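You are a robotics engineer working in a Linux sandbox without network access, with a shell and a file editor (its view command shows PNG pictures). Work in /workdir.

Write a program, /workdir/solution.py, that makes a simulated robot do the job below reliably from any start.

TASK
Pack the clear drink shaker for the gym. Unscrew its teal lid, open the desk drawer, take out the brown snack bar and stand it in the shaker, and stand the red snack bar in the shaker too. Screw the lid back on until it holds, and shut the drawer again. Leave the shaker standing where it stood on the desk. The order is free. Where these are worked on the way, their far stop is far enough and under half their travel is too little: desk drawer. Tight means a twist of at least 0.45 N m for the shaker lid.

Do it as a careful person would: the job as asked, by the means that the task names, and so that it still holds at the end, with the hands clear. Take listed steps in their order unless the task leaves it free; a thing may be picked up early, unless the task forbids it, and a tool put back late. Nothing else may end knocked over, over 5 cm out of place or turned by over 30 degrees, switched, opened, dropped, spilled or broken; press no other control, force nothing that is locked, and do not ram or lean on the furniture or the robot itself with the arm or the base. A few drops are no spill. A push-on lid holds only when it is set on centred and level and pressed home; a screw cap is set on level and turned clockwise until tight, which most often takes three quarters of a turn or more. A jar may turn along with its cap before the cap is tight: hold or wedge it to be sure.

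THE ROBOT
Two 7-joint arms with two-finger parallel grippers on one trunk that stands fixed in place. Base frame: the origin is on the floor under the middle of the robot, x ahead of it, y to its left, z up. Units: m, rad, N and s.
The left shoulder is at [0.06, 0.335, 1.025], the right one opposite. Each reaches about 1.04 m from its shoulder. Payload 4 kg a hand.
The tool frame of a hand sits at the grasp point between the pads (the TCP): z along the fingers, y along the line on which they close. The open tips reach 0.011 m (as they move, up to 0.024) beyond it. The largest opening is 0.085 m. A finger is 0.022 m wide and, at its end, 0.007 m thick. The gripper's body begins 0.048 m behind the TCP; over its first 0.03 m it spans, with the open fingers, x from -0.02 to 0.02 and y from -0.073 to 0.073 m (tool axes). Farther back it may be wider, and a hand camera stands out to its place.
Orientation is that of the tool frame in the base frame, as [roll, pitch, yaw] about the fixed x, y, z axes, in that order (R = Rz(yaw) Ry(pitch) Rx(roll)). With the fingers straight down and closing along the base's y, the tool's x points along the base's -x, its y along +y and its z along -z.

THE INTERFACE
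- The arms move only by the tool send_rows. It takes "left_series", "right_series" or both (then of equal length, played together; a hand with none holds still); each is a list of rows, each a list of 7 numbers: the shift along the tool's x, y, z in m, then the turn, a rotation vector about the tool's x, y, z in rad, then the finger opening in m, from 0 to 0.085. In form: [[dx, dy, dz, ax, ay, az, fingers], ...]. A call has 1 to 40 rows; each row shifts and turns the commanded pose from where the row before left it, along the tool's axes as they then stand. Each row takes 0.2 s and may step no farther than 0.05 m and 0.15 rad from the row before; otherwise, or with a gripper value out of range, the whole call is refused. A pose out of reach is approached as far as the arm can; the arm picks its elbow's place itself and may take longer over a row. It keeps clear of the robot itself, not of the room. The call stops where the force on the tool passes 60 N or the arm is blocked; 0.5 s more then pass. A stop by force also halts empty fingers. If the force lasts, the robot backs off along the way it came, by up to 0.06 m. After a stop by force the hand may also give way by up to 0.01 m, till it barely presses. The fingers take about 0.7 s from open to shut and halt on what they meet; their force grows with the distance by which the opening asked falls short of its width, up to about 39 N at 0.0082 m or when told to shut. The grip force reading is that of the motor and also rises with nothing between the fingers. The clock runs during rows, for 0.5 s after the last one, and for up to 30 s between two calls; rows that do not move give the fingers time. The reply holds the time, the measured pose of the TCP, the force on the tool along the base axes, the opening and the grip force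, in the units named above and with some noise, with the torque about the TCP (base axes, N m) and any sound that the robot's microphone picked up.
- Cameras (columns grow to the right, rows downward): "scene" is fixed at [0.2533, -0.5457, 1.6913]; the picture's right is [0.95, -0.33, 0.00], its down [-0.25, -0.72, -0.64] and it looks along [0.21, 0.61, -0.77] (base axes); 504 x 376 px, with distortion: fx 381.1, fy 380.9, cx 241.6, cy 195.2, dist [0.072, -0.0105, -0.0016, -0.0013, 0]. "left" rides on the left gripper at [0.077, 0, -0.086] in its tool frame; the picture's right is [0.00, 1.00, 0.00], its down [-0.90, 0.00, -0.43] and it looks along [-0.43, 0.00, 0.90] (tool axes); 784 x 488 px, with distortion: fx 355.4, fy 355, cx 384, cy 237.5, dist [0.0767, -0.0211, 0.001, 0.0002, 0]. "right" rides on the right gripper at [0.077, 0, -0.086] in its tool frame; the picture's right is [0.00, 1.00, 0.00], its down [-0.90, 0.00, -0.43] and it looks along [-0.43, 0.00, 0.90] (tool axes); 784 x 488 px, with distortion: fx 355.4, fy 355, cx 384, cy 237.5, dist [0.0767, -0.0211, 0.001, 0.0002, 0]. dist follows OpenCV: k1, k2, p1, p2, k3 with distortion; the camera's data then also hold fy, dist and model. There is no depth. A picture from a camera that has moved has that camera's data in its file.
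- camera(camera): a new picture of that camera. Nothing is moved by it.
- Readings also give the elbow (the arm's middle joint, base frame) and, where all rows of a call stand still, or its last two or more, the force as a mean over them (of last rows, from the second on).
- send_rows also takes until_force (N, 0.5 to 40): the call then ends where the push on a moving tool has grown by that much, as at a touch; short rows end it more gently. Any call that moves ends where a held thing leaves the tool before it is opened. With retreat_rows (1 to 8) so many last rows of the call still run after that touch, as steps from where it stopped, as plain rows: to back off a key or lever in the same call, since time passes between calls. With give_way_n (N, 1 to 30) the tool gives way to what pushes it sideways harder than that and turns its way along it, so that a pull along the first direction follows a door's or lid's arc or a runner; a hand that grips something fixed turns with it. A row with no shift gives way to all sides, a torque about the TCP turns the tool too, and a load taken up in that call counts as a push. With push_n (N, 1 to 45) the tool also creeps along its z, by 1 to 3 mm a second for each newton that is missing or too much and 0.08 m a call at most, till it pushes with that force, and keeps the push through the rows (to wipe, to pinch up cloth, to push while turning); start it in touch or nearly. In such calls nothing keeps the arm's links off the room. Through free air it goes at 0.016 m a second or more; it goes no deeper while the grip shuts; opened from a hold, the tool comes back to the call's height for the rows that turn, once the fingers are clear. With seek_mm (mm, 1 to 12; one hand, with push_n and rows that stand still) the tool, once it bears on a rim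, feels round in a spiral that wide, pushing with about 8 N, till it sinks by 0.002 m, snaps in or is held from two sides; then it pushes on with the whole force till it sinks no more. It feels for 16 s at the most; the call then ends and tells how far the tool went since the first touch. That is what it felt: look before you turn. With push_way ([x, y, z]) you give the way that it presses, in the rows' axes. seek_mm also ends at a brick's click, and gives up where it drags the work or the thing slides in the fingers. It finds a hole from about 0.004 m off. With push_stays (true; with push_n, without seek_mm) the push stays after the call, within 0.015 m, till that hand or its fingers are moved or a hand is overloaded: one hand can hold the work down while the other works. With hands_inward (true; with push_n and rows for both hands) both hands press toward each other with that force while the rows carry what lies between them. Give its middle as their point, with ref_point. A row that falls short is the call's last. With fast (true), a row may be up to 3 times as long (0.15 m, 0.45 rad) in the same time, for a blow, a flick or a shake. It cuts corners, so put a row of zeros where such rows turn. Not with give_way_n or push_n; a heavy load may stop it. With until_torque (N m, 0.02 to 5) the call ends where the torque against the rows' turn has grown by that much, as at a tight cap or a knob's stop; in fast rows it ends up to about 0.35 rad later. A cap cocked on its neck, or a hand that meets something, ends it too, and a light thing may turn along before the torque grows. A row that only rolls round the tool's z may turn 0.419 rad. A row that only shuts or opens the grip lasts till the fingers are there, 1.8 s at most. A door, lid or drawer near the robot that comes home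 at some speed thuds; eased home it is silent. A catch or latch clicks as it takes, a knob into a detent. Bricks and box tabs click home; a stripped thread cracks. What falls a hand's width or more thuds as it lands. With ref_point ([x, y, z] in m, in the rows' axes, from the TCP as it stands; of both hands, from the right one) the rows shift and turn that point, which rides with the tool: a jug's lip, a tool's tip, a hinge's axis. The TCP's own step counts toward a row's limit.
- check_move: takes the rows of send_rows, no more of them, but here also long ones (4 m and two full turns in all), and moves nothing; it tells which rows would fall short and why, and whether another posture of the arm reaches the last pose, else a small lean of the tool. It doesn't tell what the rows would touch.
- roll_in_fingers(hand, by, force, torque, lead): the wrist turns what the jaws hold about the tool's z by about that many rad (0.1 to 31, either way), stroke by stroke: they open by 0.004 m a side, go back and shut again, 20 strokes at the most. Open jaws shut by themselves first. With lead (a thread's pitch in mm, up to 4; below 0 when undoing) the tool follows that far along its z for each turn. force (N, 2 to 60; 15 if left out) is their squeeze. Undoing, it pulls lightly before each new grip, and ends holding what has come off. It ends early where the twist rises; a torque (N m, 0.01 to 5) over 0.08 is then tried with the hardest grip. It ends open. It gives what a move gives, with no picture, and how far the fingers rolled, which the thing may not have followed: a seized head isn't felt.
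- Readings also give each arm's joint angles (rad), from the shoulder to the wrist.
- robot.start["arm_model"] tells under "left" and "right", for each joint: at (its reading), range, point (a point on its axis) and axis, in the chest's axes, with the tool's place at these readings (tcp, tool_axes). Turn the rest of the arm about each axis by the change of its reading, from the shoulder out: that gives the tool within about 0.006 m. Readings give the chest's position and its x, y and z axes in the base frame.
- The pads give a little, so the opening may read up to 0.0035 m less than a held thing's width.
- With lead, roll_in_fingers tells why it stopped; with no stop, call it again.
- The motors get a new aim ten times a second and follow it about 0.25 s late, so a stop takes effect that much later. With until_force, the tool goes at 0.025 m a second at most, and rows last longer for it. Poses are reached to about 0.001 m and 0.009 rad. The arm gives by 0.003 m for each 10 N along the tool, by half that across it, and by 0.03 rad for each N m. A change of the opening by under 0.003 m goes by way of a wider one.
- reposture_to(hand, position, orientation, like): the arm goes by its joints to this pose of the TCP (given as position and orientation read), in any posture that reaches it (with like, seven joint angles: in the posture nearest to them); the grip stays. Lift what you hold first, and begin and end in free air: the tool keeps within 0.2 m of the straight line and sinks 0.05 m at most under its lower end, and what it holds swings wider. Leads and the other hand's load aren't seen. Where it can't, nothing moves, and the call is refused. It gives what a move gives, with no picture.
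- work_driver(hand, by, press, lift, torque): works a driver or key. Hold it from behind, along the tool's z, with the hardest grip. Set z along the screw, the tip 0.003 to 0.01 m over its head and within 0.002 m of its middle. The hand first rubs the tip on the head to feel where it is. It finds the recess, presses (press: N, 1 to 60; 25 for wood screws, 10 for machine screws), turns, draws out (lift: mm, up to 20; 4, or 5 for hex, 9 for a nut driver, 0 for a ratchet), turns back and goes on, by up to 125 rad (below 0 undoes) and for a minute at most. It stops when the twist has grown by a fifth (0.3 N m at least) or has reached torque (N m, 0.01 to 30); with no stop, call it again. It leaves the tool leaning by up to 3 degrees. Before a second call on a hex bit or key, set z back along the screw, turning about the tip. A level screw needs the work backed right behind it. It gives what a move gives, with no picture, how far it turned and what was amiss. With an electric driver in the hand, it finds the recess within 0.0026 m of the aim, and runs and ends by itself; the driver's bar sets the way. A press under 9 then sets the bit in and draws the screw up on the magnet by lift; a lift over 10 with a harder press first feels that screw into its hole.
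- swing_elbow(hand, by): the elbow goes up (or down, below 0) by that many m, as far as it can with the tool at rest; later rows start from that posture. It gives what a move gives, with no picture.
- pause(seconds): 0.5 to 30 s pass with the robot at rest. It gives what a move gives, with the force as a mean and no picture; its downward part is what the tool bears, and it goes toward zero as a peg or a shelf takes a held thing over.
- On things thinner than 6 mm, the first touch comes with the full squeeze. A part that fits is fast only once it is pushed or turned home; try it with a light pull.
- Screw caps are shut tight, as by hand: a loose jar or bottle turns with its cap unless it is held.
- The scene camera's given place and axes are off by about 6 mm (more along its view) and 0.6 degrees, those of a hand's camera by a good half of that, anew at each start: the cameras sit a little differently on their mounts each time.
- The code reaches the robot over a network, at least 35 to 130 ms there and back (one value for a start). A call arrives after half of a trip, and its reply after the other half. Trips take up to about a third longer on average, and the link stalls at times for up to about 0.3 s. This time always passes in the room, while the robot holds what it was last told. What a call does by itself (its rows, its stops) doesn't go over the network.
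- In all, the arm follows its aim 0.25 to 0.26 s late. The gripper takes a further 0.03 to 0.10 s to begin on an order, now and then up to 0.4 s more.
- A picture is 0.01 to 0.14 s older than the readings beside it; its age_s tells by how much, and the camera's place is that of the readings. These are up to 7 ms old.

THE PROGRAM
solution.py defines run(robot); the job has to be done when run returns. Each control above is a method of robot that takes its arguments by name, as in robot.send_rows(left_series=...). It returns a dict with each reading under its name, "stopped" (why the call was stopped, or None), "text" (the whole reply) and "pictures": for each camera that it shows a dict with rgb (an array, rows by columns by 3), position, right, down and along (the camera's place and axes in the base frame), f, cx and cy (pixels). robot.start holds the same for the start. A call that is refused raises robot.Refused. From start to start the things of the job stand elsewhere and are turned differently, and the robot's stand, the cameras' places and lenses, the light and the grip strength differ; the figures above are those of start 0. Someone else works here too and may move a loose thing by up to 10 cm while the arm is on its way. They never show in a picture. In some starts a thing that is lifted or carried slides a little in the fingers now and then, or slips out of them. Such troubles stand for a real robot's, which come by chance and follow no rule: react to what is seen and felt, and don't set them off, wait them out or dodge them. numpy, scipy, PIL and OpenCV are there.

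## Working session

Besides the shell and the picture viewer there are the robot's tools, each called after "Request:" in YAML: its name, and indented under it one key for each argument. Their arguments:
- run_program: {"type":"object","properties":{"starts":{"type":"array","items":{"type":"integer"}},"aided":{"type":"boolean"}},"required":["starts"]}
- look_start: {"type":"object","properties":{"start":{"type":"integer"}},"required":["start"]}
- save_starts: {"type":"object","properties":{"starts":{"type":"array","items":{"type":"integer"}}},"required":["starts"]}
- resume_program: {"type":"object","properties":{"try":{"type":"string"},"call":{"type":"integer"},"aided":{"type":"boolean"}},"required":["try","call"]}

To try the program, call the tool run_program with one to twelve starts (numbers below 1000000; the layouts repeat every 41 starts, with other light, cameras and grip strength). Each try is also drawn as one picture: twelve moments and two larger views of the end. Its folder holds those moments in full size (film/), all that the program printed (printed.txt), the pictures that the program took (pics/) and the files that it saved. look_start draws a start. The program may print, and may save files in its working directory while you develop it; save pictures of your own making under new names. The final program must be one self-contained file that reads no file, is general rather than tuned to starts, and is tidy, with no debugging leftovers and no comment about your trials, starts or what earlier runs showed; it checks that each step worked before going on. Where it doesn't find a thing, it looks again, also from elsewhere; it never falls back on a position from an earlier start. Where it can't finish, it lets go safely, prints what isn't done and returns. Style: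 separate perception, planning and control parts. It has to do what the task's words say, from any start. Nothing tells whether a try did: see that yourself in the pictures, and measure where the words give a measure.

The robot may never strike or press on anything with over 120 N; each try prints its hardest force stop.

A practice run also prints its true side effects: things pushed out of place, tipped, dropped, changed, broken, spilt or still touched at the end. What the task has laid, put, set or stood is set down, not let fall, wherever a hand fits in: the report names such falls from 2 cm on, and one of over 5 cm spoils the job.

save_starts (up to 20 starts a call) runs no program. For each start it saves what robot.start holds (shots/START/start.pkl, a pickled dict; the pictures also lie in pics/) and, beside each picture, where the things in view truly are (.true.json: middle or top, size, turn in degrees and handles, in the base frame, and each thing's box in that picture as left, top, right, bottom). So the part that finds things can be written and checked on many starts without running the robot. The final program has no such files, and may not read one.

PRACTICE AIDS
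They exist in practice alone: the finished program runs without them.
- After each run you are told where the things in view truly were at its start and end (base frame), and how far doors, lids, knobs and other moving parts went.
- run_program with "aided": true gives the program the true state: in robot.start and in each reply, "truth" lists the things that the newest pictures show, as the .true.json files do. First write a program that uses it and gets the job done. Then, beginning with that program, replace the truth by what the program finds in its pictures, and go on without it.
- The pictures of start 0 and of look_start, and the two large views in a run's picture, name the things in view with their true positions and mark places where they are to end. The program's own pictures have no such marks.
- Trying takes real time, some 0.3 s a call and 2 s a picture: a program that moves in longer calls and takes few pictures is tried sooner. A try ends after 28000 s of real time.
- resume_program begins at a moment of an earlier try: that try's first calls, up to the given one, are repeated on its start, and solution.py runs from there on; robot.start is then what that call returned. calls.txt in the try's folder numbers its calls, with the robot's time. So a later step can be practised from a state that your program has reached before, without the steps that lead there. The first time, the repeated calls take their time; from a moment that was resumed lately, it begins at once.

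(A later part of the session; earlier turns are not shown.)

View /tmp/end3b.png

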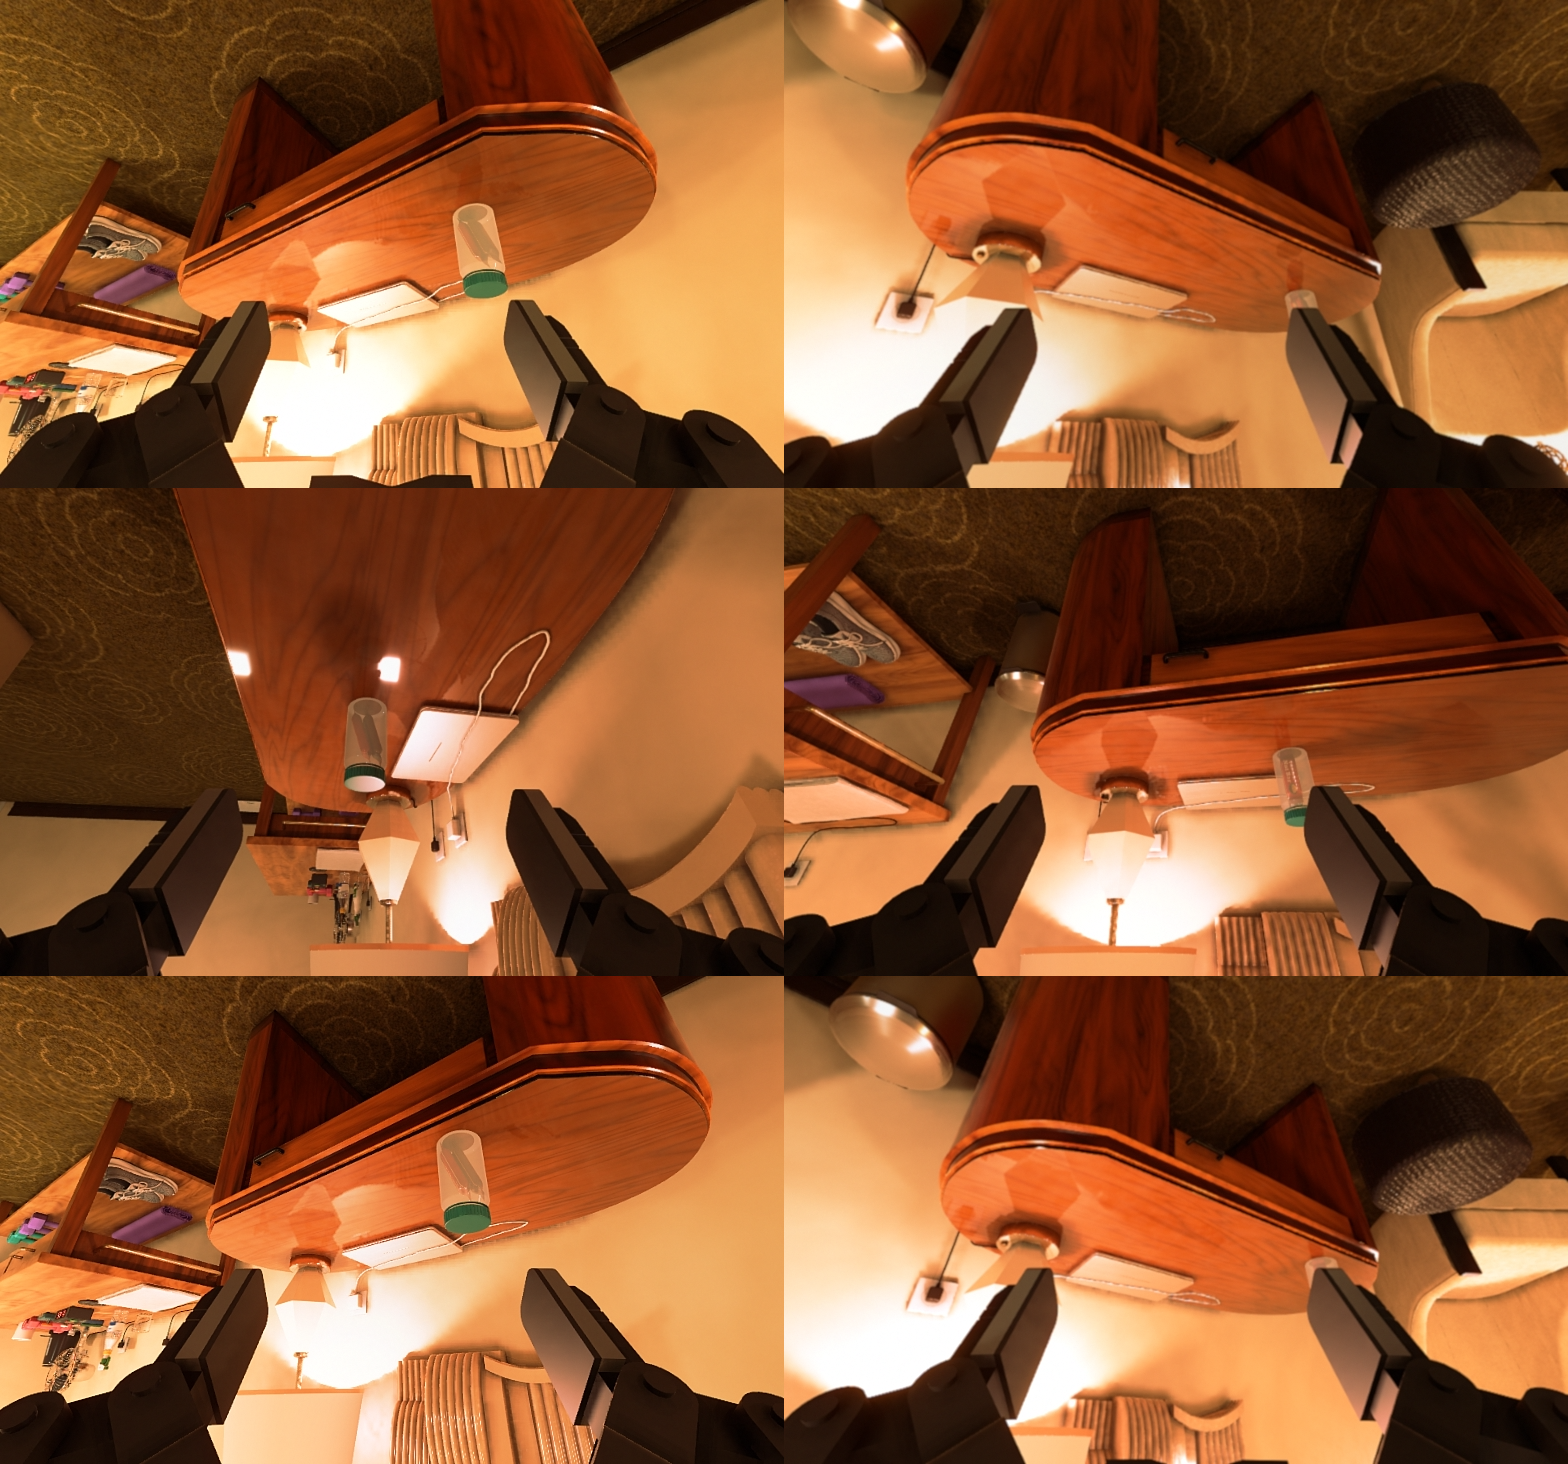

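Request:
run_program:
  starts: [246,247,248,250,251,252,253,255,256,258]

```text
start 246: the program ran to its end; ended at 3746 s after 1803 calls; force stops 0; side effects: none; picture: runs/045_start246/film.png
truly, at the start (base frame, m): drink shaker middle [0.837, 0.203, 0.864], turned 36.0 degrees; desk drawer middle [0.795, 0.059, 0.661], slid to 0.0 (shut 0.0, open 0.3); snack bar middle [0.667, 0.094, 0.79], turned 70.0 degrees
truly, at the end (base frame, m): drink shaker middle [0.841, 0.2, 0.864], turned 34.0 degrees; desk drawer middle [0.795, 0.059, 0.661], slid to 0.0 (shut 0.0, open 0.3); snack bar middle [0.841, 0.198, 0.838], turned -59.0 degrees
truly, parts that move: desk drawer slides from 0 (shut) to 300 (open) mm: 0 at the start, 0 to 300 on the way, 0 at the end; laptop lid turns from 0 (shut) to 125 (open) degrees: -0 at the start, -0 to -0 on the way, -0 at the end; desk lamp switch slides from 0 (shut) to 4 (open) mm: -0 at the start, -0 to -0 on the way, -0 at the end
Trouble: the brown bar left the right hand.
Trouble: the brown bar could not be gripped.
Trouble: the brown bar could not be gripped.
Trouble: the brown bar could not be gripped.
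Trouble: the brown bar could not be gripped.
Not done: pack the brown bar.

start 247: the program ran to its end; ended at 3612 s after 1782 calls; force stops 0; side effects: shaker tipped; shaker was pushed out of place; picture: runs/045_start247/film.png
truly, at the start (base frame, m): drink shaker middle [0.995, -0.027, 0.864], turned -72.0 degrees; desk drawer middle [0.895, -0.241, 0.661], slid to 0.0 (shut 0.0, open 0.3); snack bar middle [0.859, -0.173, 0.79], turned 100.0 degrees
truly, at the end (base frame, m): drink shaker middle [1.084, -0.194, 0.821], turned 145.0 degrees; desk drawer middle [0.895, -0.241, 0.661], slid to -0.0 (shut 0.0, open 0.3); snack bar middle [0.886, -0.123, 0.79], turned 151.0 degrees; snack bar middle [0.84, -0.247, 0.79], turned -36.0 degrees
truly, parts that move: desk drawer slides from 0 (shut) to 300 (open) mm: 0 at the start, 0 to 300 on the way, -0 at the end; laptop lid turns from 0 (shut) to 125 (open) degrees: -0 at the start, -0 to -0 on the way, -0 at the end
Trouble: the shaker is not to be seen.
Trouble: the shaker is not to be seen.
Trouble: the shaker is not to be seen.
Trouble: the shaker is not to be seen.
Trouble: the shaker is not to be seen.
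Trouble: the shaker is not to be seen.
Trouble: the brown bar could not be gripped.
Trouble: the brown bar could not be gripped.
Trouble: the brown bar could not be gripped.
Trouble: the brown bar could not be gripped.
Trouble: the shaker is not to be seen.
Trouble: the shaker is not to be seen.
Trouble: the shaker is not to be seen.
Trouble: the shaker is not to be seen.
Trouble: the shaker is not to be seen.
Trouble: the shaker is not to be seen.
Trouble: the shaker is not to be seen.
Trouble: the shaker is not to be seen.
Trouble: the shaker is not to be seen.
Trouble: the shaker is not to be seen.
Not done: pack the red bar, pack the brown bar, screw the lid on, leave the shaker in its place.

start 248: the program ran to its end; ended at 894 s after 423 calls; force stops 0; side effects: none; picture: runs/045_start248/film.png
truly, at the start (base frame, m): drink shaker middle [0.813, 0.327, 0.864], turned -10.0 degrees; desk drawer middle [0.845, 0.009, 0.661], slid to 0.0 (shut 0.0, open 0.3); snack bar middle [0.917, -0.014, 0.79], turned -68.0 degrees
truly, at the end (base frame, m): drink shaker middle [0.817, 0.326, 0.864], turned -5.0 degrees; desk drawer middle [0.845, 0.009, 0.661], slid to 0.0 (shut 0.0, open 0.3); snack bar middle [0.81, 0.334, 0.844], turned 116.0 degrees; snack bar middle [0.821, 0.315, 0.844], turned 114.0 degrees
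truly, parts that move: desk drawer slides from 0 (shut) to 300 (open) mm: 0 at the start, 0 to 300 on the way, 0 at the end; desk lamp switch slides from 0 (shut) to 4 (open) mm: -0 at the start, -0 to -0 on the way, -0 at the end; laptop lid turns from 0 (shut) to 125 (open) degrees: -0 at the start, -0 to -0 on the way, -0 at the end
Trouble: the brown bar left the left hand.
All done.

start 250: the program ran to its end; ended at 933 s after 463 calls; force stops 0; side effects: none; picture: runs/045_start250/film.png
truly, at the start (base frame, m): drink shaker middle [0.74, 0.103, 0.864], turned -136.0 degrees; desk drawer middle [0.803, 0.179, 0.661], slid to 0.0 (shut 0.0, open 0.3); snack bar middle [0.716, 0.271, 0.79], turned 51.0 degrees; shaker lid middle [0.74, 0.103, 0.941], turned -136.0 degrees
truly, at the end (base frame, m): drink shaker middle [0.738, 0.103, 0.864], turned -141.0 degrees; desk drawer middle [0.803, 0.179, 0.661], slid to 0.0 (shut 0.0, open 0.3); snack bar middle [0.724, 0.112, 0.846], turned -89.0 degrees; snack bar middle [0.739, 0.092, 0.843], turned 104.0 degrees
truly, parts that move: desk drawer slides from 0 (shut) to 300 (open) mm: 0 at the start, 0 to 300 on the way, 0 at the end; laptop lid turns from 0 (shut) to 125 (open) degrees: -0 at the start, -0 to -0 on the way, -0 at the end
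Trouble: the lid sat askew on the neck.
All done.

start 251: the program ran to its end; ended at 1021 s after 490 calls; force stops 0; side effects: none; picture: runs/045_start251/film.png
truly, at the start (base frame, m): drink shaker middle [0.86, 0.247, 0.864], turned 65.0 degrees; desk drawer middle [0.895, 0.059, 0.661], slid to 0.0 (shut 0.0, open 0.3); snack bar middle [1.002, 0.161, 0.79], turned -63.0 degrees
truly, at the end (base frame, m): drink shaker middle [0.866, 0.243, 0.864], turned 67.0 degrees; desk drawer middle [0.895, 0.059, 0.661], slid to -0.0 (shut 0.0, open 0.3); snack bar middle [0.87, 0.234, 0.844], turned -57.0 degrees; snack bar middle [0.859, 0.253, 0.844], turned 126.0 degrees
truly, parts that move: desk drawer slides from 0 (shut) to 300 (open) mm: 0 at the start, 0 to 300 on the way, -0 at the end; desk lamp switch slides from 0 (shut) to 4 (open) mm: -0 at the start, -0 to -0 on the way, -0 at the end; laptop lid turns from 0 (shut) to 125 (open) degrees: -0 at the start, -0 to -0 on the way, -0 at the end
All done.

start 252: the program ran to its end; ended at 740 s after 375 calls; force stops 0; side effects: none; picture: runs/045_start252/film.png
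truly, at the start (base frame, m): drink shaker middle [0.798, 0.286, 0.864], turned -83.0 degrees; desk drawer middle [0.845, 0.009, 0.661], slid to 0.0 (shut 0.0, open 0.3); snack bar middle [0.761, -0.206, 0.79], turned -151.0 degrees
truly, at the end (base frame, m): drink shaker middle [0.802, 0.284, 0.864], turned -81.0 degrees; desk drawer middle [0.845, 0.009, 0.661], slid to 0.0 (shut 0.0, open 0.3); snack bar middle [0.81, 0.274, 0.843], turned -51.0 degrees; snack bar middle [0.798, 0.292, 0.843], turned 131.0 degrees
truly, parts that move: desk drawer slides from 0 (shut) to 300 (open) mm: 0 at the start, 0 to 300 on the way, 0 at the end; desk lamp switch slides from 0 (shut) to 4 (open) mm: -0 at the start, -0 to -0 on the way, -0 at the end; laptop lid turns from 0 (shut) to 125 (open) degrees: -0 at the start, -0 to -0 on the way, -0 at the end
All done.

start 253: the program ran to its end; ended at 944 s after 477 calls; force stops 0; side effects: none; picture: runs/045_start253/film.png
truly, at the start (base frame, m): drink shaker middle [0.903, 0.156, 0.864], turned -94.0 degrees; desk drawer middle [0.845, 0.109, 0.661], slid to 0.0 (shut 0.0, open 0.3); snack bar middle [0.773, 0.177, 0.79], turned -118.0 degrees
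truly, at the end (base frame, m): drink shaker middle [0.906, 0.154, 0.864], turned -85.0 degrees; desk drawer middle [0.845, 0.109, 0.661], slid to 0.0 (shut 0.0, open 0.3); snack bar middle [0.887, 0.152, 0.847], turned -72.0 degrees; snack bar middle [0.904, 0.133, 0.847], turned -93.0 degrees
truly, parts that move: desk drawer slides from 0 (shut) to 300 (open) mm: 0 at the start, 0 to 300 on the way, 0 at the end; laptop lid turns from 0 (shut) to 125 (open) degrees: -0 at the start, -0 to -0 on the way, -0 at the end; desk lamp switch slides from 0 (shut) to 4 (open) mm: -0 at the start, -0 to -0 on the way, -0 at the end
Trouble: the lid does not find the neck.
All done.

start 255: the program ran to its end; ended at 793 s after 384 calls; force stops 0; side effects: none; picture: runs/045_start255/film.png
truly, at the start (base frame, m): drink shaker middle [0.854, -0.093, 0.864], turned -124.0 degrees; desk drawer middle [0.845, 0.059, 0.661], slid to 0.0 (shut 0.0, open 0.3); snack bar middle [0.924, 0.071, 0.79], turned 9.0 degrees
truly, at the end (base frame, m): drink shaker middle [0.849, -0.097, 0.864], turned -122.0 degrees; desk drawer middle [0.845, 0.059, 0.661], slid to 0.0 (shut 0.0, open 0.3); snack bar middle [0.867, -0.099, 0.847], turned 111.0 degrees; snack bar middle [0.846, -0.086, 0.845], turned -66.0 degrees
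truly, parts that move: desk drawer slides from 0 (shut) to 300 (open) mm: 0 at the start, 0 to 300 on the way, 0 at the end; desk lamp switch slides from 0 (shut) to 4 (open) mm: -0 at the start, -0 to -0 on the way, -0 at the end; laptop lid turns from 0 (shut) to 125 (open) degrees: -0 at the start, -0 to -0 on the way, -0 at the end
All done.

start 256: the program ran to its end; ended at 1344 s after 655 calls; force stops 0; side effects: desk pen was pushed out of place; picture: runs/045_start256/film.png
truly, at the start (base frame, m): drink shaker middle [0.694, 0.389, 0.864], turned -121.0 degrees; desk drawer middle [0.662, 0.25, 0.661], slid to 0.0 (shut 0.0, open 0.3); snack bar middle [0.841, 0.192, 0.79], turned -15.0 degrees; shaker lid middle [0.694, 0.389, 0.941], turned -121.0 degrees
truly, at the end (base frame, m): drink shaker middle [0.698, 0.39, 0.864], turned -124.0 degrees; desk drawer middle [0.662, 0.25, 0.661], slid to 0.0 (shut 0.0, open 0.3); snack bar middle [0.716, 0.389, 0.846], turned -127.0 degrees; snack bar middle [0.691, 0.384, 0.845], turned 56.0 degrees; shaker lid middle [0.698, 0.39, 0.941], turned -103.0 degrees
truly, parts that move: desk drawer slides from 0 (shut) to 300 (open) mm: 0 at the start, 0 to 224 on the way, 0 at the end; laptop lid turns from 0 (shut) to 125 (open) degrees: -0 at the start, -0 to -0 on the way, -0 at the end
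Trouble: the red bar left the left hand.
Trouble: the red bar left the left hand.
Trouble: the red bar left the left hand.
Trouble: the brown bar left the right hand.
All done.

start 258: the program ran to its end; ended at 916 s after 456 calls; force stops 0; side effects: none; picture: runs/045_start258/film.png
truly, at the start (base frame, m): drink shaker middle [0.832, 0.164, 0.864], turned -39.0 degrees; desk drawer middle [0.845, 0.109, 0.661], slid to 0.0 (shut 0.0, open 0.3); snack bar middle [0.793, -0.144, 0.79], turned -88.0 degrees
truly, at the end (base frame, m): drink shaker middle [0.837, 0.163, 0.864], turned -41.0 degrees; desk drawer middle [0.845, 0.109, 0.661], slid to 0.0 (shut 0.0, open 0.3); snack bar middle [0.825, 0.15, 0.846], turned 106.0 degrees; snack bar middle [0.831, 0.173, 0.845], turned 105.0 degrees
truly, parts that move: desk drawer slides from 0 (shut) to 300 (open) mm: 0 at the start, 0 to 300 on the way, 0 at the end; laptop lid turns from 0 (shut) to 125 (open) degrees: -0 at the start, -0 to -0 on the way, -0 at the end; desk lamp switch slides from 0 (shut) to 4 (open) mm: -0 at the start, -0 to -0 on the way, -0 at the end
All done.
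```

```bash
cd /workdir && wc src/*.py && cat build && cat src/a_head.py && cat src/e_job.py | head -420
```

```text
   140    553   4028 src/a_head.py
   574   3883  30392 src/b_see.py
   468   3081  24163 src/c_plan.py
   172    725   7214 src/d_ctrl.py
   944   4897  47865 src/e_job.py
  2298  13139 113662 total
#!/bin/bash
# build [stub] [extra files] : development build of solution.py
cd /workdir
if [ "$1" = final ]; then cat src/a_head.py src/b_see.py src/c_plan.py src/d_ctrl.py src/e_job.py | grep -v "^ *LOG" > solution.py; exit; fi
cat src/a_head.py $(ls src/b_see.py 2>/dev/null) src/c_plan.py src/d_ctrl.py src/e_job.py > dev/core.py
cat dev/core.py dev/hook.py $(for f in "$@"; do echo dev/$f.py; done) > solution.py
python -m py_compile solution.py
"""Pack two snack bars into a screw-top shaker with a two-armed robot.

Parts: geometry helpers, perception (pictures to places), planning (places to
arm postures and paths), control (paths to robot calls) and the job itself.
"""
import itertools

import cv2
import numpy as np
from scipy.spatial.transform import Rotation

HANDS = ("left", "right")
UP = np.array([0.0, 0.0, 1.0])
deg = np.radians

# The gripper (m).
WIDE = 0.085
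CAMERA_PLACE, CAMERA_PITCH = (0.077, 0.0, -0.086), -0.445
PLATE = ((-0.12, -0.462, 0.69), (0.165, 0.462, 0.745))

# The things of the job (m).
SHAKER_RADIUS = 0.041
SHAKER_SHOULDER = 0.131
SHAKER_RIM = 0.168
SHAKER_WAIST = 0.075
LID_RADIUS = 0.0378
LID_HEIGHT = 0.020
LID_TOP = 0.171
RING_RADIUS, RING_THICK, RING_HEIGHT = 0.0375, 0.0016, 0.1472
BAR_LENGTH, BAR_WIDTH, BAR_THICK = 0.125, 0.034, 0.021
BAR_FIN = 0.018

# The desk, in its own frame: origin on the floor under the middle of the shut
# drawer, x into the desk, y to the left (m).
DESK_TOP = 0.780
DESK_EDGE = -0.148
DESK_LIP = (-0.170, 0.730)
HANDLE = np.array([-0.179, -0.244, 0.660])
DRAWER_TRAVEL = 0.30
DRAWER_FLOOR = 0.646
DRAWER_RIM = 0.726
DRAWER_HALF = 0.30
DRAWER_FRONT = -0.157
DRAWER_BACK = 0.23
DRAWER_WALL = 0.025
LAMP = np.array([0.25, -0.51])
LAPTOP = np.array([(x, y, 0.795) for x, y in ((0.204, 0.013), (0.204, -0.324), (0.42, -0.324), (0.42, 0.013))])
DESK_OUTLINE = np.array([(x, y, DESK_TOP) for x, y in (
    (-0.161, 0.385), (-0.147, -0.464), (-0.113, -0.552), (-0.039, -0.652), (0.05, -0.684), (0.12, -0.688),
    (0.22, -0.676), (0.314, -0.624), (0.38, -0.532), (0.411, -0.399), (0.407, 0.32), (0.359, 0.456), (0.278, 0.56),
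    (0.171, 0.603), (0.047, 0.599), (-0.048, 0.55), (-0.12, 0.46))])
FRONT_SLANT = deg(0.9)


class Trouble(Exception):
    """A step could not be done."""


# ================================================================ geometry

def unit(v):
    v = np.asarray(v, float)
    return v / np.linalg.norm(v, axis=-1, keepdims=True)


def turn(vector):
    return Rotation.from_rotvec(vector).as_matrix()


def turn_of(matrix):
    return Rotation.from_matrix(matrix).as_rotvec()


def pose(position=(0, 0, 0), axes=None):
    frame = np.eye(4)
    frame[:3, 3] = position
    if axes is not None:
        frame[:3, :3] = axes
    return frame


def spin(x=0.0, y=0.0, z=0.0):
    return pose(axes=turn([x, y, z]))


def inverse(frame):
    return np.linalg.inv(frame)


def carry(frame, points):
    """Points given in a frame, in that frame's parent."""
    return np.asarray(points, float) @ frame[:3, :3].T + frame[:3, 3]


def shifted(frame, by):
    """The frame moved along the base axes."""
    return pose(frame[:3, 3] + by, frame[:3, :3])


def backed(frame, distance):
    """A tool pose drawn back along the fingers."""
    return frame @ pose([0, 0, -distance])


def heading(vector):
    return float(np.arctan2(vector[1], vector[0]))


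def level(angle):
    return np.array([np.cos(angle), np.sin(angle), 0.0])


def wrap(angle, period=2 * np.pi):
    return (angle + period / 2) % period - period / 2


def aim(azimuth, tilt, roll=0.0):
    """Tool axes with the fingers tilted from straight down toward an azimuth; at roll 0 the camera is on top."""
    z = np.sin(tilt) * level(azimuth) - np.cos(tilt) * UP
    y = level(azimuth - np.pi / 2)
    return np.column_stack([np.cross(y, z), y, z]) @ turn([0, 0, roll])


def gap(a, b):
    """Distance and angle between two frames."""
    return np.linalg.norm(a[:3, 3] - b[:3, 3]), np.linalg.norm(turn_of(a[:3, :3].T @ b[:3, :3]))


def blend(a, b, share):
    """The frames that lie a share of the way from a to b; also for stacks of frames."""
    swing = turn_of(np.swapaxes(a[..., :3, :3], -1, -2) @ b[..., :3, :3])
    out = a + share * (b - a)
    out[..., :3, :3] = a[..., :3, :3] @ turn(share * swing)
    return out


def ring(radius, z=0.0, count=48):
    angle = np.linspace(0, 2 * np.pi, count, endpoint=False)
    return np.column_stack([radius * np.cos(angle), radius * np.sin(angle), np.full(count, z)])



# ================================================================ the job

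BARS = ("red bar", "brown bar")
HANDLE_RANGE = 0.13
STROKE = 2.6
FIRM_TWIST, FULL_TWIST = 0.65, 1.05
TIP = deg(58)
# The kinds of grip on a lying bar, the surest first: opening, skews, leans and the clearance asked.
BAR_GRIPS = ((0.058, (0,), (0,), 0.003), (0.08, (18, -18, 34, -34), (0,), 0.003), (0.058, (0,), (13, -13), -0.002))


def best_route(arms, routes, prices, opening=None, ignore=(), margin=0.004):
    """The arm, the route's number and the first posture of the cheapest route that can be followed, or None."""
    options = []
    for arm in arms:
        extra = arm.extra() if opening is None else finger_balls(opening)
        cost, first, _ = arm.planner.rank(routes, prices, arm.joints, extra, arm.other.balls(), ignore, margin)
        options.append((cost.min(), arm, int(cost.argmin()), first[cost.argmin()]))
    cost, *choice = min(options, key=lambda option: option[0])
    return choice if np.isfinite(cost) else None


def lifted(grip):
    """The poses by which a hand lifts the shaker off the desk, drawing it back a little to spare its reach."""
    return shifted(grip, 0.015 * UP), shifted(backed(grip, 0.025), 0.04 * UP)


def best_meeting(holder, costs, postures, routes, prices, extra):
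    """Of the holder's postures the best one at which the other arm can follow one of the routes that belong to it.

    Gives the posture's number, that route and the other arm's first posture.
    """
    worker = holder.other
    usable = np.flatnonzero(np.isfinite(costs))
    usable = usable[np.argsort(costs[usable])][:40]
    if len(usable):
        routes = np.array([routes(k) for k in usable])
        alone = worker.planner.rank(routes.reshape(-1, *routes.shape[2:]), np.tile(prices, len(usable)),
                                    worker.joints, extra)[0]
        total = costs[usable] + alone.reshape(len(usable), -1).min(1)
        for k in np.argsort(total)[:np.isfinite(total).sum()]:
            other = holder.balls(postures[usable[k]], bare=True)
            cost, first, _ = worker.planner.rank(routes[k], prices, worker.joints, extra, other, margin=0.0)
            if np.isfinite(cost.min()):
                return usable[k], routes[k, cost.argmin()], first[cost.argmin()]
    raise Trouble("the hands find no place to meet")


class Job:
    """The steps of the job, and what is known of the things between them."""

    def __init__(self, robot):
        self.room, readings = Room(), dict(robot.start)
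        self.arms = [Arm(robot, hand, readings, self.room) for hand in HANDS]
        self.arms[0].other, self.arms[1].other = self.arms[::-1]
        for arm in self.arms:
            arm.eye.calibrate(robot.start["pictures"][arm.hand], arm.tool)
        self.shaker = None
        self.home = None
        self.taken = None
        self.lane = np.empty((0, 4))
        self.tipper = None
        self.capped = True
        self.wound = np.inf
        self.lid = None
        self.lid_fell = False
        self.bars = {}
        self.packed = []

    # ---------------------------------------------------------------- looking

    @staticmethod
    def view(arm):
        """What an arm's camera sees past the robot and its load."""
        view = arm.view()
        view.hide_balls(np.vstack([arm.other.balls(), placed(arm.tool, arm.load)]))
        return view

    def scene_view(self):
        view = View(self.arms[0].picture("scene"))
        view.hide_balls(np.vstack([arm.balls() for arm in self.arms]))
        return view

    def overview(self):
        self.park(*self.arms)
        free = [arm for arm in self.arms if arm.thing is None]
        for arm in free:
            arm.spread()
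        return [self.view(arm) for arm in free]

    def view_from(self, target, slopes, distances):
        """A view of a point from the free hand that gets there best, or None."""
        free = [arm for arm in self.arms if arm.thing is None]
        turns = deg([0, 20, -20, 45, -45])
        routes = viewpoints(target, heading(self.room.desk[:3, 0]) + turns, deg(slopes), distances)
        prices = np.repeat(np.abs(turns), len(routes) // len(turns))
        choice = free and best_route(free, routes, prices, WIDE, margin=0.03)
        if not choice:
            return None
        arm, _, posture = choice
        self.park(arm.other)
        arm.travel(posture)
        arm.spread()
        return self.view(arm)

    def desk_views(self, near=None):
        """Lists of views of the desk's top, each taken when asked for: from afar first, then from nearer."""
        yield self.overview()
        spots = list(carry(self.room.desk, [(0.02, side, DESK_TOP) for side in (-0.05, 0.22, -0.32)]))
        for spot in spots if near is None else [near[:3, 3], *spots]:
            view = self.view_from(spot, (45, 60), (0.36, 0.46))
            yield [view] if view else []
        self.park(*self.arms)
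        yield [self.scene_view()]

    def drawer_views(self):
        """Lists of views into the drawer, each taken when asked for: from above, and under the desk's edge."""
        for side, (depth, slopes) in itertools.product((-0.13, 0.13), ((-0.26, (55, 65)), (-0.15, (28, 34)))):
            view = self.view_from(carry(self.room.desk, [depth, side, DRAWER_FLOOR]), slopes, (0.33, 0.4))
            yield [view] if view else []

    def search_desk(self, name, find, near=None):
        for views in filter(None, self.desk_views(near)):
            found = find(views)
            if found is not None:
                return found
        raise Trouble(f"the {name} is not to be seen")

    def note_shaker(self, frame):
        self.shaker, self.room.things["shaker"] = frame, placed(frame, shaker_balls())

    def note_lid(self, frame):
        self.lid, self.room.things["lid"] = frame, placed(frame, lid_balls())

    def note_bar(self, name, frame, views=()):
        self.bars[name], self.room.things[name] = frame, placed(frame, bar_balls())
        if views and frame[2, 3] < DRAWER_RIM:
            self.room.clutter = find_clutter(views, self.room, frame)

    def locate_shaker(self):
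        self.note_shaker(self.search_desk(
            "shaker", lambda views: find_shaker(views, self.room.desk, self.capped, self.shaker), self.shaker))
        self.room.surveyed = True

    def locate_lid(self):
        """Look for the lid on the desk; where it is not there, see whether it sits on the shaker."""
        def find(views):
            for view in views:
                view.hide_balls(self.room.things["shaker"] * [1, 1, 1, 1.3])
            return find_lid(views, self.room.desk)

        try:
            self.note_lid(self.search_desk("lid", find, self.lid))
        except Trouble:
            self.lid = None
            self.room.things.pop("lid", None)
            self.capped = find_shaker(self.overview(), self.room.desk, True, self.shaker) is not None
            raise

    def locate_bar(self, name):
        """Look for a bar where it is expected and then elsewhere; far from there a doubtful sight counts last."""
        last = self.bars.get(name)
        in_drawer = name == "brown bar" if last is None else last[2, 3] < DRAWER_RIM
        places = [(self.desk_views(None if in_drawer else last), DESK_TOP, None if in_drawer else last)]
        if self.room.pulled > 0.1:
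            places.insert(0 if in_drawer else 1, (self.drawer_views(), DRAWER_FLOOR, None))
        seen = []
        for sights, surface, near in places:
            seen.append(([], surface))
            for views in sights:
                seen[-1][0].extend(views)
                found = None if near is None else find_bar(views, self.room, name, surface, near, lenient=True)
                found = find_bar(views, self.room, name, surface) if found is None else found
                if found is not None:
                    return self.note_bar(name, found, views)
        for views, surface in seen:
            found = find_bar(views, self.room, name, surface, lenient=True)
            if found is not None:
                return self.note_bar(name, found, views)
        raise Trouble(f"the {name} is not to be seen")

    def note_fall(self, thing, frame):
        """Expect a thing that has left a hand right below where it was."""
        in_drawer = carry(inverse(self.room.desk), frame[:3, 3])[0] < DESK_EDGE
        if thing == "shaker":
            self.note_shaker(pose([*frame[:2, 3], DESK_TOP]))
        elif thing == "lid":
            self.note_lid(pose([*frame[:2, 3], DESK_TOP]))
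            self.capped, self.lid_fell = False, True
        else:
            self.note_bar(thing, pose([*frame[:2, 3], (DRAWER_FLOOR if in_drawer else DESK_TOP) + BAR_THICK / 2]))

    def survey(self):
        """Find the desk and the things that stand on it."""
        views = self.overview()
        self.room.desk = find_desk(views)
        for azimuth in deg([0, 70]):
            if self.room.desk is None:
                self.park(*self.arms, azimuth=azimuth)
                views += [self.scene_view(), *map(self.view, self.arms)]
                self.room.desk = find_desk(views)
        if self.room.desk is None:
            raise Trouble("the desk is not to be seen")
        self.locate_shaker()
        self.locate_bar("red bar")

    @staticmethod
    def watch_shaker(holder):
        """See how the shaker now sits in the hand that holds it; tells whether it was seen, and whether capped."""
        seen, capped = shaker_in_fingers(holder.view(), holder.tool @ holder.held, held=True)
        if seen is not None:
            pads = carry(inverse(seen), holder.tool[:3, 3])[2] * UP
            offset = carry(inverse(holder.tool), carry(seen, pads))
            holder.hold("shaker", shifted(seen, -offset[1] * holder.tool[:3, 1]), shaker_balls())
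        return seen is not None, capped

    def close_in(self, arm, thing, route, find, ignore=()):
        """Follow a route to its last pose but one, shifting it with the thing till two looks in a row agree.

        Gives the thing's frame and the shift; the shift is None where the thing calls for a new plan.
        """
        shift, seen = np.eye(4), thing
        for look in range(len(route) + 3):
            stop = route[min(look, len(route) - 2)]
            arm.glide(shift @ stop)
            before, seen = seen, find([self.view(arm)], seen)
            if seen is None:
                return None, None
            shift = seen @ inverse(thing)
            length, swing = gap(thing, seen)
            if length > 0.03 or swing > 0.25 or not arm.can_follow(
                    shift @ stop, shift @ route[-1], ignore=ignore, margin=-0.004):
                return seen, None
            length, swing = gap(before, seen)
            if look >= max(1, len(route) - 2) and length < 0.005 and swing < 0.06:
                break
        arm.glide(shift @ route[-2])
        return seen, shift

    # ---------------------------------------------------------------- arms

    @staticmethod
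    def park(*arms, azimuth=deg(35)):
        """Bring arms out of each other's way, to where their cameras overlook the desk; a bar is held flat."""
        for arm in arms:
            if arm.thing in BARS:
                poses = [pose([0.55, 0.48 * arm.side, 1.15], aim(-arm.side * deg(15), tilt, roll))
                         for tilt, roll in itertools.product(deg([80, 55, 20]), deg([90, -90]))]
            else:
                poses = [pose([0.42, 0.48 * arm.side, 1.18], aim(-arm.side * azimuth, tilt, np.pi))
                         for tilt in deg([32, 38])]
            if not any(np.less(gap(arm.tool, place), (0.02, 0.05)).all() for place in poses):
                choice = best_route([arm], np.array(poses)[:, None], 0.1 * np.arange(len(poses)))
                if choice is None:
                    raise Trouble(f"the {arm.hand} arm cannot be parked")
                arm.travel(choice[2])

    def stand_by(self, arm):
        """Leave the way to the shaker to the other arm; a load waits low over the desk or the drawer, if it can."""
        if arm.thing is not None:
            spots = box((-0.04, 0.05), np.arange(-0.42, 0.45, 0.1), (DESK_TOP + 0.14,))
            if self.room.pulled > 0.2:
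                spots = np.vstack([spots, box((-0.27,), (-0.21, 0.21), (DESK_TOP + 0.14,))])
            pitch, flips = (0.0, (0.0,)) if arm.thing == "lid" else (-0.2, (0.0, np.pi))
            frames = np.vstack([level_frames(arm.held, arm.chain.shoulder, spot, pitch, flips)
                                for spot in carry(self.room.desk, spots)])
            crowd = np.vstack([self.lane, arm.other.balls()]) + [0, 0, 0, 0.04]
            cost, first, _ = arm.planner.rank((frames @ inverse(arm.held))[:, None], np.zeros(len(frames)), arm.joints,
                                              arm.extra(), crowd, margin=0.02)
            LOG["stand"] = cost.min()
            if np.isfinite(cost.min()):
                return arm.travel(first[cost.argmin()])
        self.park(arm)

    @staticmethod
    def withdraw(arm, *legs):
        """Leave by the first of some shifts that is clear."""
        for shift in legs:
            if arm.can_follow(shifted(arm.command, shift)):
                return arm.glide(shifted(arm.command, shift))

    # ---------------------------------------------------------------- drawer

    def slide_drawer(self, goal, by_handle, to_stop=False):
        """One haul of the drawer; to_stop goes on gently till it meets its stop, and eases off the robot's plate."""
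        desk, inward = self.room.desk, self.room.desk[:3, 0]
        routes, prices = (handle_routes if by_handle else panel_routes)(desk, self.room.pulled, goal)
        opening = 0.034 if by_handle else 0.066
        self.park(*self.arms)
        pulled, self.room.pulled = self.room.pulled, 0.0
        choice = best_route(self.arms, routes, prices, opening, margin=-0.006)
        self.room.pulled = pulled
        if choice is None:
            raise Trouble("no hand reaches the drawer")
        arm, number, posture = choice
        before, grip = routes[number][:2]
        arm.fingers(opening)
        arm.travel(posture)
        arm.glide(before)
        if by_handle and arm.feel(shifted(grip, 0.035 * inward), until_force=5):
            self.note_drawer_front(arm)
            arm.glide(shifted(arm.tool, -0.006 * inward))
        elif not by_handle:
            arm.feel(grip, until_force=8)
        low, high = (0.008, 0.018) if by_handle else (0.02, 0.032)
        if not low < arm.fingers(0) < high:
            arm.fingers(opening)
            arm.glide(before)
            raise Trouble("the fingers missed the drawer")
        if not by_handle:
            self.room.pulled = DRAWER_FRONT + DRAWER_WALL / 2 - carry(inverse(desk), carry(arm.tool, [0, 0, 0.012]))[0]
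        start, way, length = arm.tool, np.sign(pulled - goal) * inward, abs(self.room.pulled - goal)
        arm.feel(shifted(arm.command, max(0.0, length - 0.03 * to_stop) * way), step=0.012)
        stopped = to_stop and arm.feel(shifted(arm.command, 0.055 * way), step=0.0014, until_force=12)
        self.room.pulled -= (arm.tool[:3, 3] - start[:3, 3]) @ inward
        kept, arm.command = arm.width > low, arm.tool
        if stopped and 0 < goal < DRAWER_TRAVEL:
            arm.glide(shifted(arm.command, 0.003 * inward))
            self.room.pulled -= 0.003
        elif stopped and abs(self.room.pulled - goal) < 0.012:
            self.room.pulled = goal
        arm.fingers(opening)
        if by_handle:
            arm.glide(backed(arm.command, 0.025))
            self.withdraw(arm, -0.03 * arm.command[:3, 2])
        else:
            arm.glide(shifted(arm.command, 0.06 * UP))
        if not kept or abs(self.room.pulled - goal) > 0.03:
            raise Trouble("the drawer did not follow the hand")

    def note_drawer_front(self, arm):
        """The fingertips touch the drawer's front: this tells where the desk is, or how far out the drawer."""
        front = carry(inverse(self.room.desk) @ arm.tool, tip_corners(arm.width))[:, 0].max()
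        error = front - (DRAWER_FRONT - self.room.pulled)
        if self.room.pulled == 0 and abs(error) < 0.025:
            self.room.desk = self.room.desk @ pose([error, 0, 0])
        elif abs(error) < 0.03:
            self.room.pulled -= error

    def open_drawer(self):
        if self.room.pulled < HANDLE_RANGE - 0.025:
            self.slide_drawer(HANDLE_RANGE, by_handle=True)
        self.slide_drawer(drawer_reach(self.room.desk), by_handle=False, to_stop=True)

    def shut_drawer(self):
        if self.room.pulled > HANDLE_RANGE + 0.025:
            self.slide_drawer(HANDLE_RANGE, by_handle=False)
        if self.room.pulled > 0.004:
            self.slide_drawer(0.0, by_handle=True, to_stop=True)
        if self.room.pulled > 0.008:
            raise Trouble("the drawer stands ajar")

    # ---------------------------------------------------------------- shaker

    def shaker_plan(self, arms):
        """The arm, the route and the end postures for a grip on the shaker from which it can be tipped, or None."""
        options = []
        for arm in arms:
            line = self.shaker[:3, 3] - arm.chain.shoulder
            routes, prices = [], []
            for slant, azimuth in itertools.product(deg(np.arange(-60, 61, 12)), deg([15, 60])):
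                grip = shaker_grip(self.shaker, heading(line) + slant)
                work = pose([0.62, 0.05, 0.9], aim(-arm.side * azimuth, deg(87)))
                routes.append([shifted(backed(grip, 0.16), 0.06 * UP), shifted(backed(grip, 0.075), 0.012 * UP), grip,
                               *lifted(grip), work, work @ spin(z=arm.side * TIP)])
                prices.append(0.3 * abs(slant) + 15 * max(0.0, np.linalg.norm(line) - 0.92))
            cost, first, last = arm.planner.rank(routes, prices, arm.joints, finger_balls(WIDE), ignore=("shaker",))
            options.append((cost.min(), arm, routes[cost.argmin()][:3], first[cost.argmin()], last[cost.argmin()]))
        cost, *choice = min(options, key=lambda option: option[0])
        return choice if np.isfinite(cost) else None

    def take_shaker(self, arms):
        """Grip the shaker from the side with one of the arms and lift it."""
        for _ in range(5):
            plan = self.shaker_plan(arms)
            if plan is None:
                raise Trouble("no hand reaches the shaker")
            arm, route, posture, working = plan
            gripping = arm.planner.follow(np.array([route]), posture[None], arm.extra(), margin=-1.0)[1][0]
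            self.lane = np.vstack([arm.balls(q) for q in (posture, gripping, working)])
            self.stand_by(arm.other)
            arm.spread()
            arm.travel(posture)
            seen, shift = self.close_in(arm, self.shaker, route, ignore=("shaker",),
                                        find=lambda views, near: find_shaker(views, self.room.desk, self.capped, near))
            if seen is not None:
                self.note_shaker(seen)
            if shift is not None and self.grip_shaker(arm, shift @ route[-1]):
                return arm
            self.withdraw(arm, 0.02 * UP - 0.05 * arm.command[:3, 2])
            if seen is None:
                self.locate_shaker()
        raise Trouble("the shaker could not be gripped")

    def grip_shaker(self, arm, grip):
        """Slide the fingers round the shaker, close them and lift; where that fails, back out."""
        start = arm.command
        arm.feel(grip, step=0.005, until_force=4)
        seen, _ = shaker_in_fingers(arm.view(), self.shaker, held=False)
        if seen is not None:
            self.note_shaker(pose([*seen[:2, 3], DESK_TOP]))
        offset = carry(inverse(arm.tool), carry(self.shaker, SHAKER_WAIST * UP))
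        if seen is not None and 0.003 < abs(offset[2]) < 0.02:
            arm.feel(backed(arm.command, -offset[2]), step=0.005, until_force=4)
            offset = carry(inverse(arm.tool), carry(self.shaker, SHAKER_WAIST * UP))
        if abs(offset[2]) > 0.007 or not 0.074 < arm.fingers(0) < 0.083:
            arm.fingers(WIDE)
            arm.glide(start, step=0.008)
            return False
        self.shaker, self.taken = shifted(self.shaker, -offset[1] * arm.tool[:3, 1]), heading(arm.tool[:3, 2])
        self.home = self.shaker if self.home is None else self.home
        arm.hold("shaker", self.shaker, shaker_balls())
        arm.glide(*lifted(arm.command), step=0.008)
        return True

    def present(self, holder, tips, routes, prices, extra):
        """Carry the shaker to where the other hand can work on it, and bring that hand there.
```

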